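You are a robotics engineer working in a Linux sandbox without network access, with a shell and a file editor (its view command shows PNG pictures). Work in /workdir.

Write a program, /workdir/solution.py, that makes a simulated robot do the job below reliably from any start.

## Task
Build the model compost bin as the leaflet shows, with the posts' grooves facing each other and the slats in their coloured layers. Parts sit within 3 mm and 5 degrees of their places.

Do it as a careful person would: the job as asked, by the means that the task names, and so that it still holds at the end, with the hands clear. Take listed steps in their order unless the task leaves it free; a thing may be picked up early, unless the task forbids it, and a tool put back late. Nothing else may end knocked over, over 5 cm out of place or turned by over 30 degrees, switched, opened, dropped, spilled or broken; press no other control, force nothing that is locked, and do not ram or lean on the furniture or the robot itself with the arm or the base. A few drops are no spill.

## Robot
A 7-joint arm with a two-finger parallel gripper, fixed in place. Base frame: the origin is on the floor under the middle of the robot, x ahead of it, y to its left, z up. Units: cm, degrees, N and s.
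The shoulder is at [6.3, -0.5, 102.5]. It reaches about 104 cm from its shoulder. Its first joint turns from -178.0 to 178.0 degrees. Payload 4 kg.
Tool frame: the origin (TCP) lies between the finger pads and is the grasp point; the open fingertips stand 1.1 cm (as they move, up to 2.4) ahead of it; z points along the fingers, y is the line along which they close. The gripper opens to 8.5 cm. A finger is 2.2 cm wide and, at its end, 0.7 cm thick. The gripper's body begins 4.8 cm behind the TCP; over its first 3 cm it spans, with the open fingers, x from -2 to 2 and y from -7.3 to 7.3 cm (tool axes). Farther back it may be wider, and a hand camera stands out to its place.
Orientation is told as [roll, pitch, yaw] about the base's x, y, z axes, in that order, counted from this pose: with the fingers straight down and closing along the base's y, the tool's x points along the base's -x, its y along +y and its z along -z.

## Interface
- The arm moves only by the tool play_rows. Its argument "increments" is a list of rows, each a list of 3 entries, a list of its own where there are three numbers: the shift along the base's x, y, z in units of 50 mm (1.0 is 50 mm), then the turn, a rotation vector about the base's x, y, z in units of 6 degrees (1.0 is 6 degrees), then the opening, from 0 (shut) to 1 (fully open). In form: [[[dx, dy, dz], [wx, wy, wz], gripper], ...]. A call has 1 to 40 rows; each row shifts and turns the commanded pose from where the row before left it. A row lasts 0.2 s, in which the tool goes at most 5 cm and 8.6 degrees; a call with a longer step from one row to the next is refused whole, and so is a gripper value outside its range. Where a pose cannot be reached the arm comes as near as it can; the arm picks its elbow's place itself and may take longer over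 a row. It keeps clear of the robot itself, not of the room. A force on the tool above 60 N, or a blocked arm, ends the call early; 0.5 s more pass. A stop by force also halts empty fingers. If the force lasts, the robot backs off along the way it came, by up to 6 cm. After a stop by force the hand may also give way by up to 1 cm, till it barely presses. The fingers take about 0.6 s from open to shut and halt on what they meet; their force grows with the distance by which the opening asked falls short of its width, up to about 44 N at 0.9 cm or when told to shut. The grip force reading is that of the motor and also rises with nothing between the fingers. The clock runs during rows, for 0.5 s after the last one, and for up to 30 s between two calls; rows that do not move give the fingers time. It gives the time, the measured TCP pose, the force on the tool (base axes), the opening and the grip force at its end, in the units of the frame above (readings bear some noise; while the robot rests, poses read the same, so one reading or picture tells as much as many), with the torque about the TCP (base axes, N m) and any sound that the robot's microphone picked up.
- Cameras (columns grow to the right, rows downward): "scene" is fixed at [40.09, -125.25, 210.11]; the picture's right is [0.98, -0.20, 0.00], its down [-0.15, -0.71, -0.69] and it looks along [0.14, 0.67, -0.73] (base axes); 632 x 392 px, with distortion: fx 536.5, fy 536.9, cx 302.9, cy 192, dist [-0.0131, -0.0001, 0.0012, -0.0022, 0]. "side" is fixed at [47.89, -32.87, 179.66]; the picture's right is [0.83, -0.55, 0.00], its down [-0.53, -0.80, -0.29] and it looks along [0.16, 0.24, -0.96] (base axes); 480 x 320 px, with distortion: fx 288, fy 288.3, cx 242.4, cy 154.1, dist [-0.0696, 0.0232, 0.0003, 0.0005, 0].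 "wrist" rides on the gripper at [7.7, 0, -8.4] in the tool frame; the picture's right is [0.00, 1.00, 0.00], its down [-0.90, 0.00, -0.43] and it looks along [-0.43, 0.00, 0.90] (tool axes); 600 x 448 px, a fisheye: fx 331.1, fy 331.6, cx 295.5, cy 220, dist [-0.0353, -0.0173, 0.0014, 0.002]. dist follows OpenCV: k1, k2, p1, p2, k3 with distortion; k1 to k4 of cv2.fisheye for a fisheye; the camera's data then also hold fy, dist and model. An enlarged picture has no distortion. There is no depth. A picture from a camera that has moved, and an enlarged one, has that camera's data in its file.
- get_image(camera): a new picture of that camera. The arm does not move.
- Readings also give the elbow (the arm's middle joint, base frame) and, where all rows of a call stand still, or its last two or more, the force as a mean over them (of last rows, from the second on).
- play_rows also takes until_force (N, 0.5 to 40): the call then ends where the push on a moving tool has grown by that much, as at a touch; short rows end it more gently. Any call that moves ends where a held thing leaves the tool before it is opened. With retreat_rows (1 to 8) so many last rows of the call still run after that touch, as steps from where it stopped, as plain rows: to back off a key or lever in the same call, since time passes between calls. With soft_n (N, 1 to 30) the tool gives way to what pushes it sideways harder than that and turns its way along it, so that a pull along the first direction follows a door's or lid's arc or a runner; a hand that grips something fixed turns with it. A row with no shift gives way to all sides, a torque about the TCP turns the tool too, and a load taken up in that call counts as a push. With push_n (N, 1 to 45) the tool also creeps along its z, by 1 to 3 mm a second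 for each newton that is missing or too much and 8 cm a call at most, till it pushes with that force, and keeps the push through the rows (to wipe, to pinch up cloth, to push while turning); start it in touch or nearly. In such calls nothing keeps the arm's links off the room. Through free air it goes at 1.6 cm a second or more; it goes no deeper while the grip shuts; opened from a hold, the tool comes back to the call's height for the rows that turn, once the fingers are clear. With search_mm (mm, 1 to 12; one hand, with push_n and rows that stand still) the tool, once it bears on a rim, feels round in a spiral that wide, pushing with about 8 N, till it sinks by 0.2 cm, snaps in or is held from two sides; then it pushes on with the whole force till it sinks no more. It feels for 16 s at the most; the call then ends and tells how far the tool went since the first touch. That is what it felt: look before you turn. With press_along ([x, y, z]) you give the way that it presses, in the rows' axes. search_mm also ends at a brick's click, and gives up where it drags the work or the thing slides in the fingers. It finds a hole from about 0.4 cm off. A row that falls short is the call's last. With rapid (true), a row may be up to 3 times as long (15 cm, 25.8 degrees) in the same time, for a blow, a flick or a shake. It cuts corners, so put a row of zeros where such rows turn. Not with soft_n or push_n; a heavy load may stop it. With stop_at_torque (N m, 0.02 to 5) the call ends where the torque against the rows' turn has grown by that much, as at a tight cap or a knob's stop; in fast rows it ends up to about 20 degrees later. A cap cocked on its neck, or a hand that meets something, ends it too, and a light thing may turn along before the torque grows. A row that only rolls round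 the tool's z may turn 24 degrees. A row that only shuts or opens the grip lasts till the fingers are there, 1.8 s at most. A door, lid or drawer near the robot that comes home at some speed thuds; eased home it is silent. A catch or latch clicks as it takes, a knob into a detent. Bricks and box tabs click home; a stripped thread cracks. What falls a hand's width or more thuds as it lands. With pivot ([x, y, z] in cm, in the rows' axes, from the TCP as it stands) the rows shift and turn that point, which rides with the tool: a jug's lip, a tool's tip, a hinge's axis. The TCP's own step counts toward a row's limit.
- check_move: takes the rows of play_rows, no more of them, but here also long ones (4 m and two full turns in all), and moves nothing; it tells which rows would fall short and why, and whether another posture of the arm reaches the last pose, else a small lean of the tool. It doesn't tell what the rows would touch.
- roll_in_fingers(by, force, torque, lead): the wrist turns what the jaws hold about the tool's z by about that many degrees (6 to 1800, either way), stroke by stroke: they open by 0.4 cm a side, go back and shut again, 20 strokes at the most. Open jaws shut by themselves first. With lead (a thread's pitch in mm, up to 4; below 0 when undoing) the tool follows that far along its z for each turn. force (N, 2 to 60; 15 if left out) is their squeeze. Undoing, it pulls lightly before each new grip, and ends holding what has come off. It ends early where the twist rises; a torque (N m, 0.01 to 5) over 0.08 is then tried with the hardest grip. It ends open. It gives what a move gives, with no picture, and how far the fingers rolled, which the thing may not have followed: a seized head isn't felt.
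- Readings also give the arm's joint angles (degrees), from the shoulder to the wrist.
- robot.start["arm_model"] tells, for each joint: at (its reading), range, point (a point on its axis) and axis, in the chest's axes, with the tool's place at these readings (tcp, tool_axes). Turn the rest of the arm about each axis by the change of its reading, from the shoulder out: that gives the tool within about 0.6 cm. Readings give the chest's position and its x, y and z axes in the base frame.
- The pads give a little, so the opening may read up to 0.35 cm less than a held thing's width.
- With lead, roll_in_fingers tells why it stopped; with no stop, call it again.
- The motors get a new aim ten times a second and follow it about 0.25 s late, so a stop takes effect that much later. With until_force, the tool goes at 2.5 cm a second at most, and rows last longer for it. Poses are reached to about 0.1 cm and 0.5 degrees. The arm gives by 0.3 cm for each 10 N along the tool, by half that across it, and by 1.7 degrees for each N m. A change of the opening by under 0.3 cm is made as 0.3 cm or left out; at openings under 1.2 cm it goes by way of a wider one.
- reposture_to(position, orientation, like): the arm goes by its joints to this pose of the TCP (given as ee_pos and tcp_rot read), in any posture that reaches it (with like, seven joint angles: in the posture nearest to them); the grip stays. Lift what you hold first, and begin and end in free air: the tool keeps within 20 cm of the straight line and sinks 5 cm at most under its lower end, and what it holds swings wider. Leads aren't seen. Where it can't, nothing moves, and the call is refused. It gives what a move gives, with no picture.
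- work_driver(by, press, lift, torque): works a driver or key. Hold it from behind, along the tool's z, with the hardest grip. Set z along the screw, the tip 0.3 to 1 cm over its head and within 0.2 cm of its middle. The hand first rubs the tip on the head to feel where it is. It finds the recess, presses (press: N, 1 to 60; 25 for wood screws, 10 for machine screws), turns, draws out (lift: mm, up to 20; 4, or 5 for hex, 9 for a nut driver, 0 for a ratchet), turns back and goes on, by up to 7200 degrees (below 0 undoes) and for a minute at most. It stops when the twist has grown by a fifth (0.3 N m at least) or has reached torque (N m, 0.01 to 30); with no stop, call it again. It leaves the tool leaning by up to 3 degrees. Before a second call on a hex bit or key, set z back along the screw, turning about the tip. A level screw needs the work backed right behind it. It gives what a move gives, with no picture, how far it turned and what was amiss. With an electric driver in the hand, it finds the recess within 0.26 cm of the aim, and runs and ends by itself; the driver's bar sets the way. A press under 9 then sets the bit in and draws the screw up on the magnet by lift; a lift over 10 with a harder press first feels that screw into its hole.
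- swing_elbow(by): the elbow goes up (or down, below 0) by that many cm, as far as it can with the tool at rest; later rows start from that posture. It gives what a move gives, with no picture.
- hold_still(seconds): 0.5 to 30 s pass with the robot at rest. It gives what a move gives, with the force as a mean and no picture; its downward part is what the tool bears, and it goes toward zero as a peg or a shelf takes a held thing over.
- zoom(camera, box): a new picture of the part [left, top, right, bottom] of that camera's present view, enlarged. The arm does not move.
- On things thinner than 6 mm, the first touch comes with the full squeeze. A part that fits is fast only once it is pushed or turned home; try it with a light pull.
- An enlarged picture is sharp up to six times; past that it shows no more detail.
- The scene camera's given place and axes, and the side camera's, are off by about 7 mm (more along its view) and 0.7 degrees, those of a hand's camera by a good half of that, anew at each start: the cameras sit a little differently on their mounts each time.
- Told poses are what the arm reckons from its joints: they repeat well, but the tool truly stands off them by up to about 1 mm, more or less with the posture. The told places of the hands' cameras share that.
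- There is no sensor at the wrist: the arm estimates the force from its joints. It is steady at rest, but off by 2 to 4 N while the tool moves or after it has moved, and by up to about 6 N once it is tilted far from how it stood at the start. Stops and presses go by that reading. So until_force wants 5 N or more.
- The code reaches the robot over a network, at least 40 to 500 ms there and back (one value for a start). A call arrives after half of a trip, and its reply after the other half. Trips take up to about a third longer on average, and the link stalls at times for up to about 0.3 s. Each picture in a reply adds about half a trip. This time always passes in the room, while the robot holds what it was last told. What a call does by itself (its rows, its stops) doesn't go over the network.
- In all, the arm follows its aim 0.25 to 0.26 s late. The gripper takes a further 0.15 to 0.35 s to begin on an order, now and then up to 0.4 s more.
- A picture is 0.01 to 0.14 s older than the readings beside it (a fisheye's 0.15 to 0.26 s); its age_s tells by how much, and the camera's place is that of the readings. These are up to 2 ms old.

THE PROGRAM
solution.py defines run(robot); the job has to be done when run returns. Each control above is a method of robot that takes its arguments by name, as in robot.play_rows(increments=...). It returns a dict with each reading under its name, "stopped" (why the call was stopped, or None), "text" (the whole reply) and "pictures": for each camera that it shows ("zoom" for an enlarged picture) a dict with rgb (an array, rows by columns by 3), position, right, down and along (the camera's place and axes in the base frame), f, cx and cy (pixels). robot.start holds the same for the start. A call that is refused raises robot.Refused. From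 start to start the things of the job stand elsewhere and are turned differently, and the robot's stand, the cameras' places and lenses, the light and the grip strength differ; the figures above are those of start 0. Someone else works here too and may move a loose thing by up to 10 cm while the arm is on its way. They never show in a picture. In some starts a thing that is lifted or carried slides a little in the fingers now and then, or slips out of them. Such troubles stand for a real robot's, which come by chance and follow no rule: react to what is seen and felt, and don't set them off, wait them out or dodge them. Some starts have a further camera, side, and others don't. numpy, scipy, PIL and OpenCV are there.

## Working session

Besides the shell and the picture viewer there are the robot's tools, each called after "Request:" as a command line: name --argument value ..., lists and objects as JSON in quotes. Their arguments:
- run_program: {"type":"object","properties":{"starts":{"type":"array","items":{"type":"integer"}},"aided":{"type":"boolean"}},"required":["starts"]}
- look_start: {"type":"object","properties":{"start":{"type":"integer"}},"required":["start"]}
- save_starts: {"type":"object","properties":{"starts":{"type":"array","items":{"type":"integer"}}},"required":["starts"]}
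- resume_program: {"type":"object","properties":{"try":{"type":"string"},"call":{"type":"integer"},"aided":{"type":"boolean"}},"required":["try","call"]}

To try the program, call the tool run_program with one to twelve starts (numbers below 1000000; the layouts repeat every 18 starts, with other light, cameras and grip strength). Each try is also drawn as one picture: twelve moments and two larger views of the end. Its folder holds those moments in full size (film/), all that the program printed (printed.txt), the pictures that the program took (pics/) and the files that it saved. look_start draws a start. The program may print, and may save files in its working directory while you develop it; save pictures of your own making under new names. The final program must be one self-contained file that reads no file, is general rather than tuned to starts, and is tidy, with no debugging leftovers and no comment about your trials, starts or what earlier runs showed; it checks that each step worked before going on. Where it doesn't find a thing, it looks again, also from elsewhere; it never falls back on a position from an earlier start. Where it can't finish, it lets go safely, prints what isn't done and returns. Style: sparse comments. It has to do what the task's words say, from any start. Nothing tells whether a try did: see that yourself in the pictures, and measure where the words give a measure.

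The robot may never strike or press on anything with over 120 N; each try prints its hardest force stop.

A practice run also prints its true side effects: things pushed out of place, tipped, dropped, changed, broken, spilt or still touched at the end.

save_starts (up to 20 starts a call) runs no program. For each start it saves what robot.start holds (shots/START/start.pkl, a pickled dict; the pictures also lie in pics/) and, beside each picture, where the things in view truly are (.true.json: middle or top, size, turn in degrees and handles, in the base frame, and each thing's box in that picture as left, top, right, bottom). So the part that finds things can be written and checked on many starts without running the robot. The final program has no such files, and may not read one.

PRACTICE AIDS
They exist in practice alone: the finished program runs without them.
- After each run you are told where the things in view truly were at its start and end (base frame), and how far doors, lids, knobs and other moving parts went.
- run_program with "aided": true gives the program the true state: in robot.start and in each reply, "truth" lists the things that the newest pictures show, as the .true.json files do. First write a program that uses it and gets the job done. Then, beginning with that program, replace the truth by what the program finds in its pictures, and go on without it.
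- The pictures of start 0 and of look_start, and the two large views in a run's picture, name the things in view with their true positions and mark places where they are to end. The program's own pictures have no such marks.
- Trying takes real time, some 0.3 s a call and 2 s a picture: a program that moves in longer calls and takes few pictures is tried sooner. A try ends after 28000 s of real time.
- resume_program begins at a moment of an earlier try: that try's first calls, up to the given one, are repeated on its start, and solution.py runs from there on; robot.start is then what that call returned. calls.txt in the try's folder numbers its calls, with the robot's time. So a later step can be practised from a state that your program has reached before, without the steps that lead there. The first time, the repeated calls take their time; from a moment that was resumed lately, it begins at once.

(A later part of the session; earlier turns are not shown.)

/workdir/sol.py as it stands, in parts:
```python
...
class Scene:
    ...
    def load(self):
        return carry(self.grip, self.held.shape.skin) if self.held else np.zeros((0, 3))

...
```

View /workdir/view/t146.png

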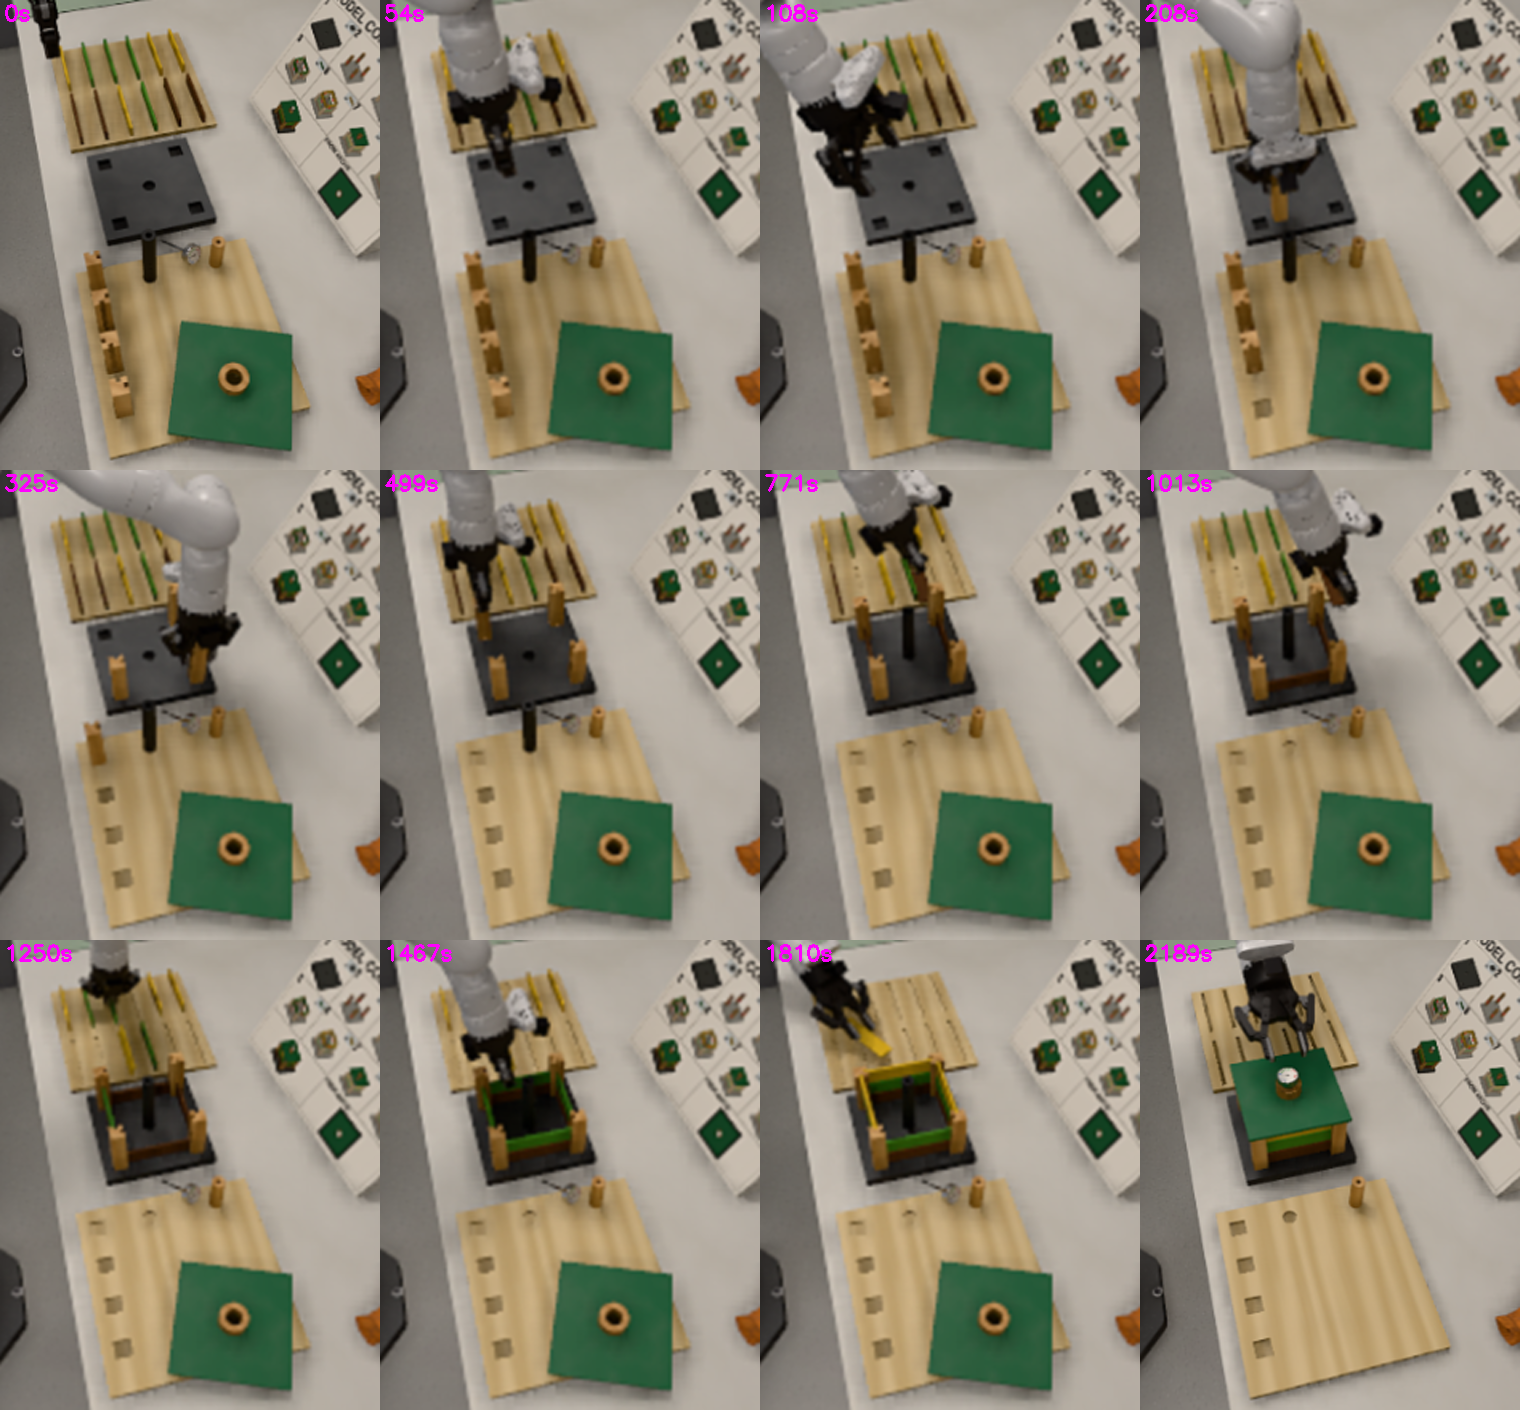

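```bash
cd /workdir && cat > allp.py <<'E'
import sys,cv2,glob,numpy as np
run,lo,hi=sys.argv[1],float(sys.argv[2]),float(sys.argv[3])
calls=[l.split() for l in open(f'runs/{run}/calls.txt')]
times=[float(c[1]) for c in calls if c[3] in('zoom','get_image')]
fs=[f for f in sorted(glob.glob(f'runs/{run}/pics/*.png'),key=lambda f:int(f.split('/')[-1].split('_')[0])) if not f.split('/')[-1].startswith('000')]
t=[]
for f,s in zip(fs,times):
    if lo<=s<=hi:
        a=cv2.resize(cv2.imread(f),(160,160),interpolation=cv2.INTER_AREA); cv2.putText(a,'%d'%s,(2,14),0,0.5,(255,0,255),2); t.append(a)
n=11; t+=[t[0]*0]*(-len(t)%n)
cv2.imwrite('view/allp.png',np.vstack([np.hstack(t[k:k+n]) for k in range(0,len(t),n)])); print(len(fs),len(times),len(t))
E
python allp.py 045_start146 330 1300
```

```text
201 201 77
```

View /workdir/view/allp.png

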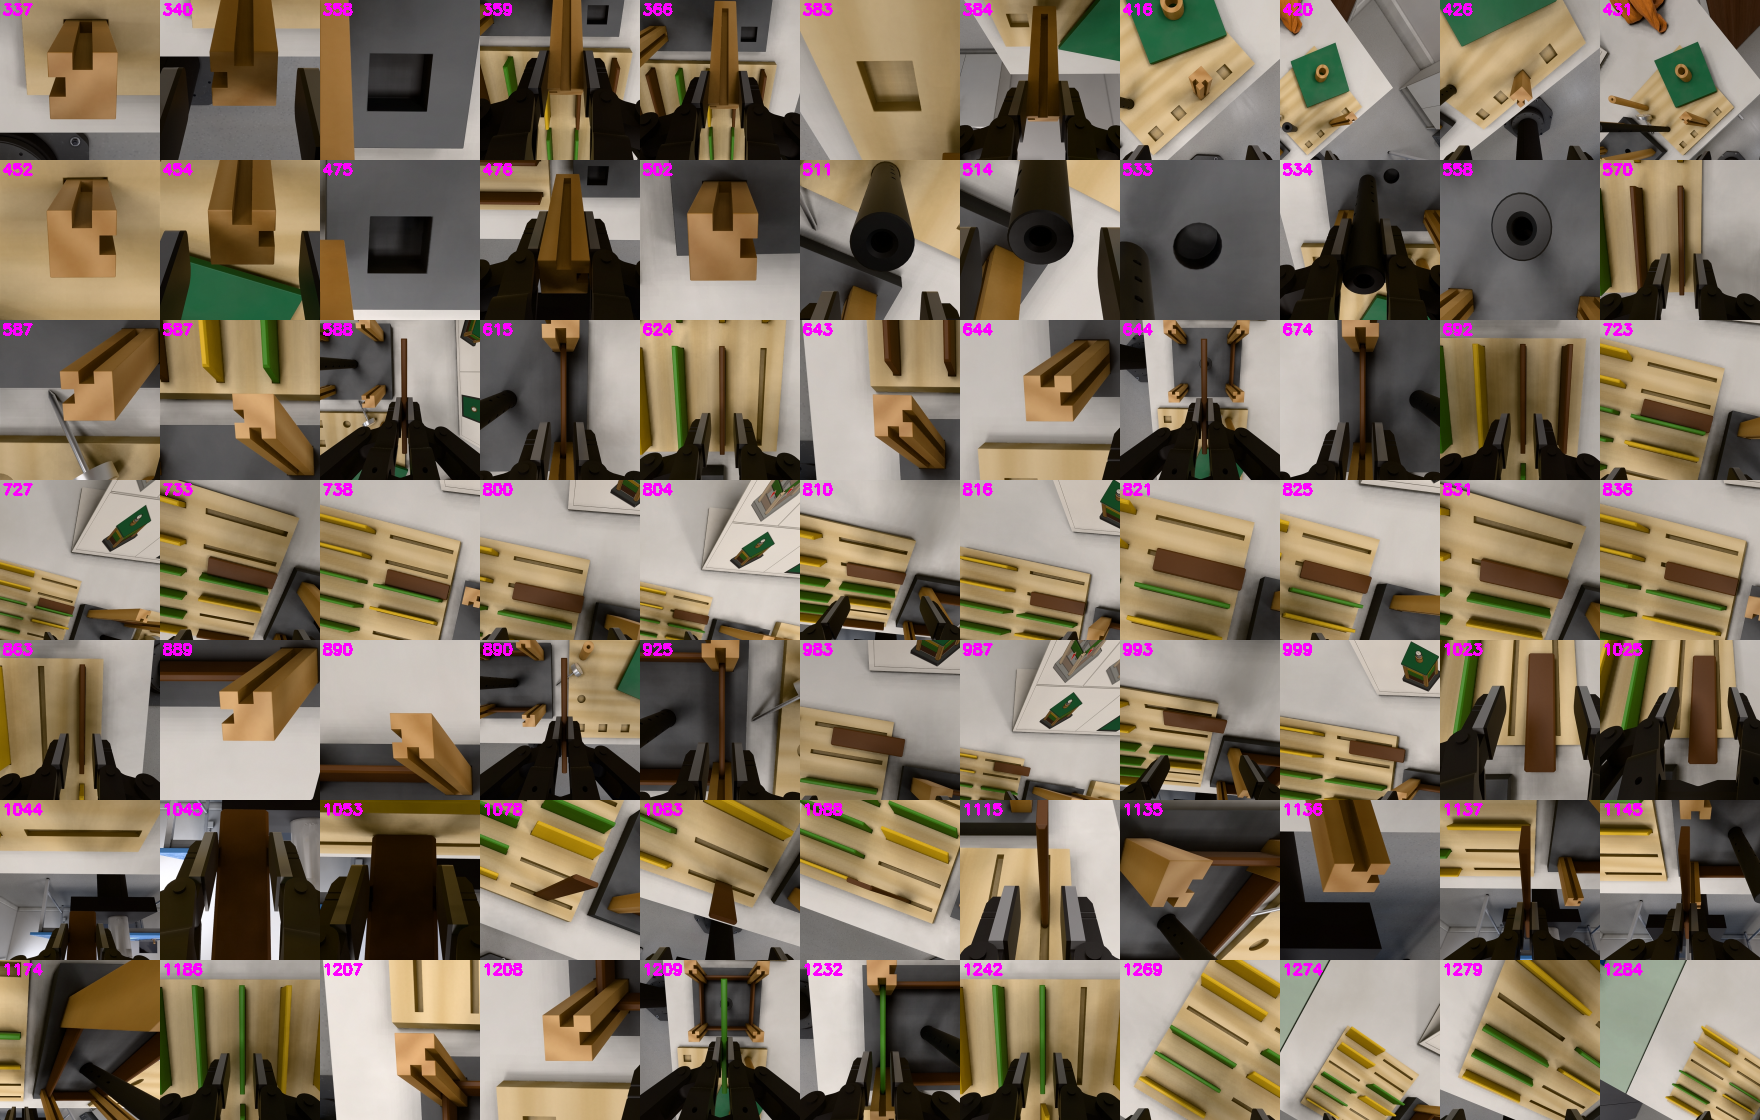

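```bash
cd /workdir && cat runs/045_start146/pics/$(ls runs/045_start146/pics | grep json | sed -n 80p); cat > wide.py <<'E'
import sys,cv2,glob,json,numpy as np
rows=[]
for run in sorted(glob.glob('runs/045_*')):
    calls=[l.split() for l in open(f'{run}/calls.txt')]
    times=[float(c[1]) for c in calls if c[3] in('zoom','get_image')]
    fs=[f for f in sorted(glob.glob(f'{run}/pics/*.png'),key=lambda f:int(f.split('/')[-1].split('_')[0])) if not f.split('/')[-1].startswith('000')]
    J=[json.load(open(f[:-4]+'.json')) for f in fs]
    # runs of three or more pictures from different places, each 3-8 s apart
    groups=[];g=[0]
    for k in range(1,len(fs)):
        if 3<times[k]-times[k-1]<9: g.append(k)
        else: groups.append(g); g=[k]
    groups.append(g)
    groups=[g for g in groups if len(g)>=3 and times[g[0]]>170]
    print(run,[(int(times[g[0]]),len(g)) for g in groups])
    t=[]
    for g in groups:
        for k in (g[0],g[2]):
            a=cv2.resize(cv2.imread(fs[k]),(200,200),interpolation=cv2.INTER_AREA); cv2.putText(a,run[-3:]+' %d'%times[k],(2,14),0,0.5,(255,0,255),2); t.append(a)
    rows+=t
n=9; rows+=[rows[0]*0]*(-len(rows)%n)
cv2.imwrite('view/wide.png',np.vstack([np.hstack(rows[k:k+n]) for k in range(0,len(rows),n)]))
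E
python wide.py
```

```text
{"position": [78.91, 14.85, 93.81], "right": [0.2014, -0.9795, -0.0019], "down": [-0.8187, -0.1693, 0.5487], "along": [-0.5378, -0.1089, -0.8361], "f": 346.8, "cx": 331.0, "cy": 362.2, "age_s": 0.211}runs/045_start143 [(1115, 3)]
runs/045_start144 [(942, 3), (1190, 3)]
runs/045_start145 []
runs/045_start146 [(416, 4), (723, 4), (800, 8), (983, 4), (1078, 3), (1269, 4), (1669, 8), (1768, 3), (1896, 4), (1986, 4), (2155, 3)]
runs/045_start147 [(1174, 4)]
runs/045_start148 [(1095, 8), (1203, 3), (1371, 3)]
runs/045_start149 [(663, 3)]
runs/045_start150 [(1261, 3)]
runs/045_start151 [(1203, 4), (1340, 3), (1394, 3)]
runs/045_start152 [(1234, 3)]
runs/045_start153 [(180, 3), (514, 4), (1329, 3)]
runs/045_start154 [(239, 3)]
```

View /workdir/view/wide.png

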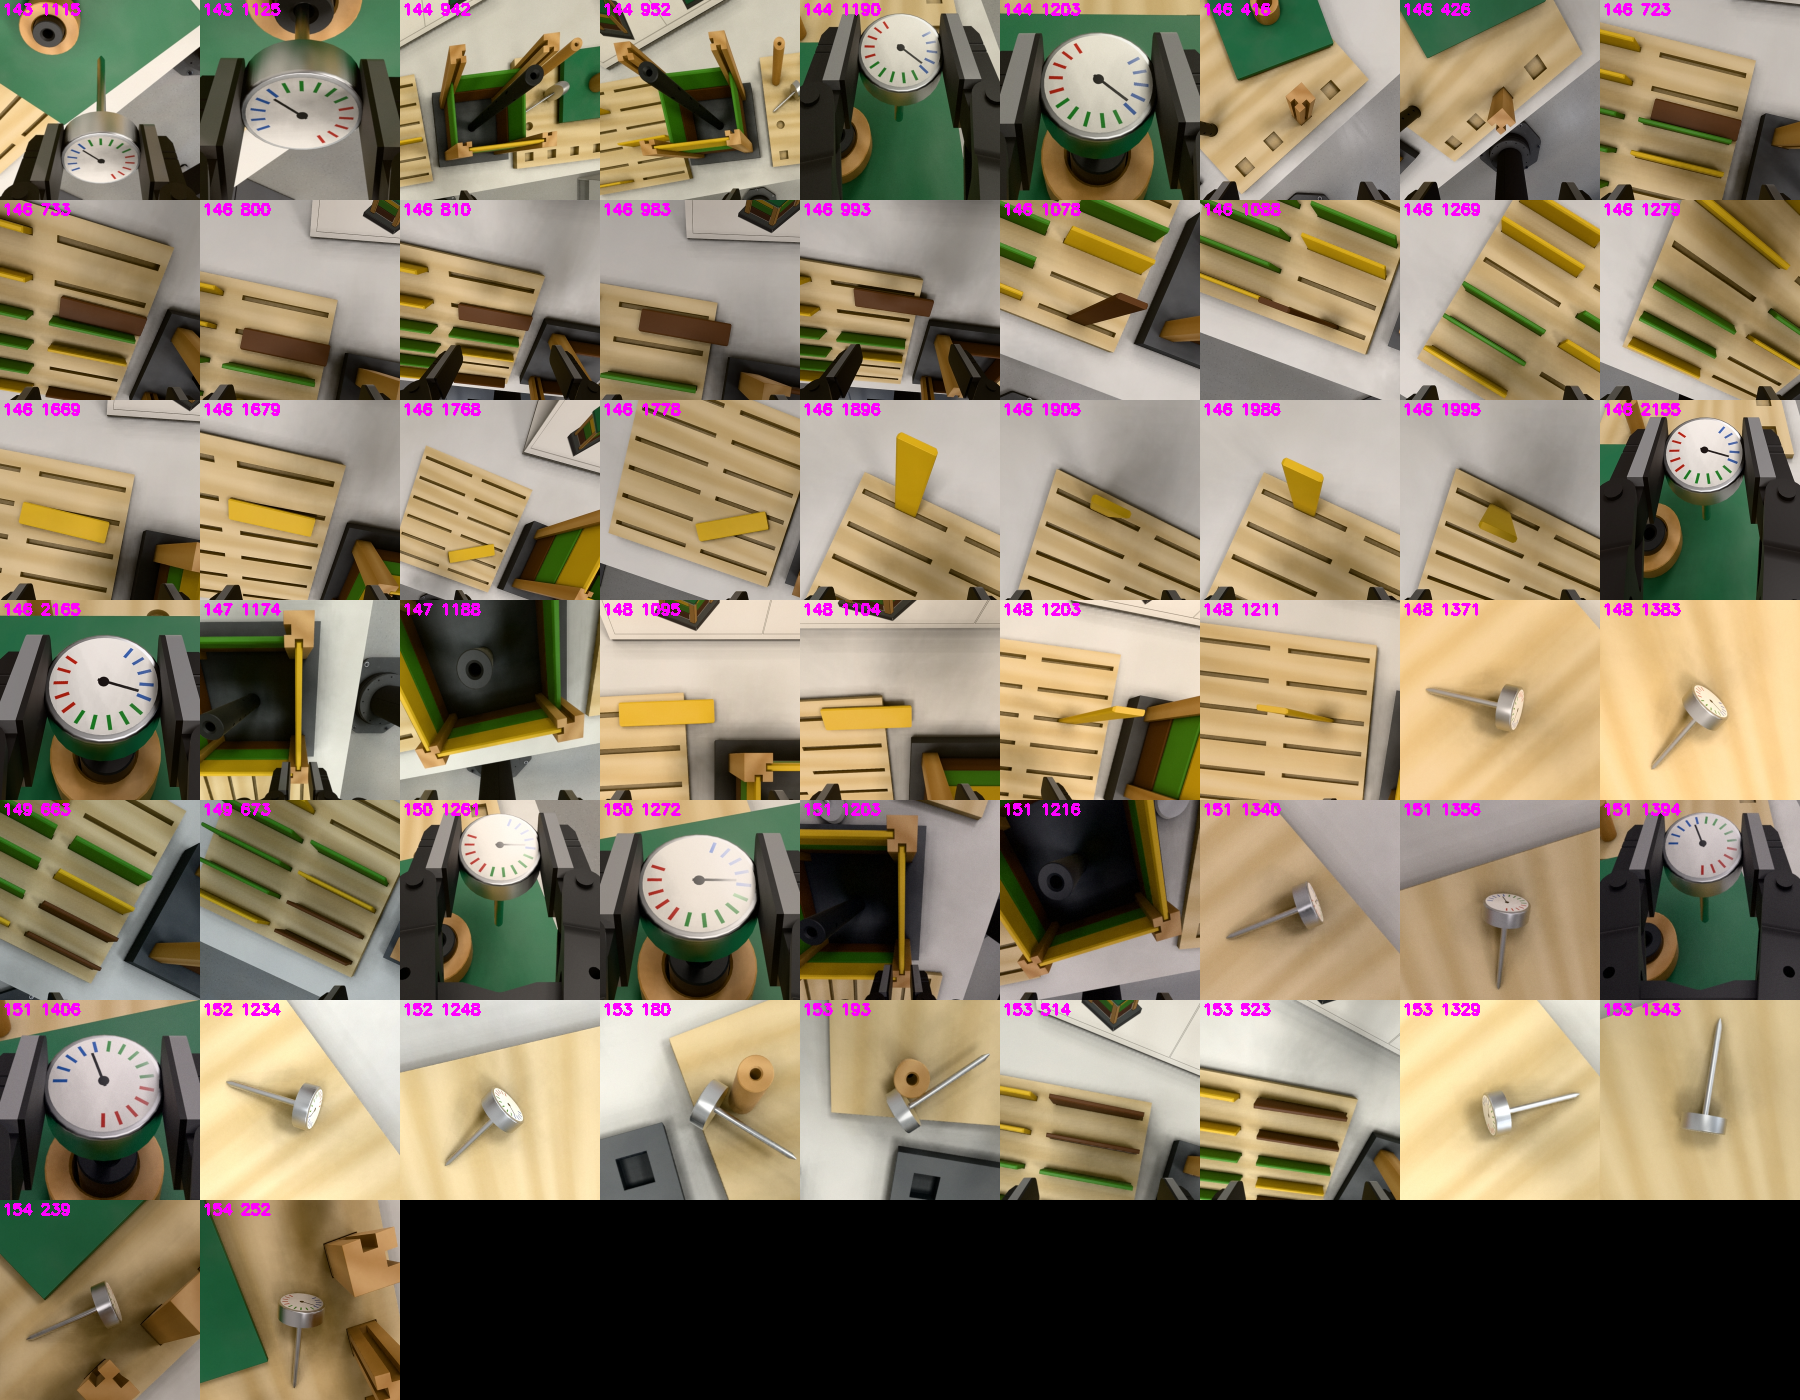

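```bash
cd /workdir && cmp solution.py runs/045_start154/solution.py && cmp solution.py final_v2k.py && echo "same as tested"; grep -nE "open\(|pickle|truth|imwrite|imread|DBG|np\.load|np\.save" solution.py; echo "--comments"; grep -n "#" solution.py | head -40; echo "--prints"; grep -n "print(" solution.py; head -20 solution.py
```

```text
same as tested
--comments
16:# ---------------------------------------------------------------- geometry
253:# ---------------------------------------------------------------- the kit
295:# ---------------------------------------------------------------- pictures and model fitting
530:# ---------------------------------------------------------------- finding things by colour
534:# Ranges, with their softness, of redness, blueness and brightness.
692:# ---------------------------------------------------------------- the arm
757:# The camera itself, and the space between the knuckles that it sees through.
848:# ---------------------------------------------------------------- grasps and paths
894:# Turns that bring each part onto itself.
898:# Turns that change no more than where a post has its grooves.
900:# A tool pose in the frame of a part; the fields may be arrays.
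1091:# ---------------------------------------------------------------- looking at the table
1093:# Spreads of a guessed pose, along and about three axes.
1305:        # A shadow matches a slot in good part, and so does a post that is upside down or has risen in its socket.
1357:# ---------------------------------------------------------------- finding the parts
1639:# ---------------------------------------------------------------- choosing the next move
1723:                if part.kind == 'slat':  # the grooves hide its ends, and leave it no play lengthwise
1945:# ---------------------------------------------------------------- picking and placing
1947:# The points of each part that enter first, and how far they may be off.
2074:            if part.kind == 'thermometer' and site.key:  # the tip shows best against the plain lid
--prints
2187:        print('Not done (%s): %s' % (reason, ', '.join(map(label, job.to_do()))))
"""Builds the model compost bin. Units: cm, degrees, N."""
import contextlib
import itertools
from collections import namedtuple

import cv2
import numpy as np
from scipy import ndimage, optimize, sparse
from scipy.sparse.csgraph import dijkstra
from scipy.spatial.transform import Rotation

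norm, inv = np.linalg.norm, np.linalg.inv
UP = np.array([0.0, 0.0, 1.0])


# ---------------------------------------------------------------- geometry

def spin(vector):
    return cv2.Rodrigues(np.radians(np.array(vector, float)))[0]
```

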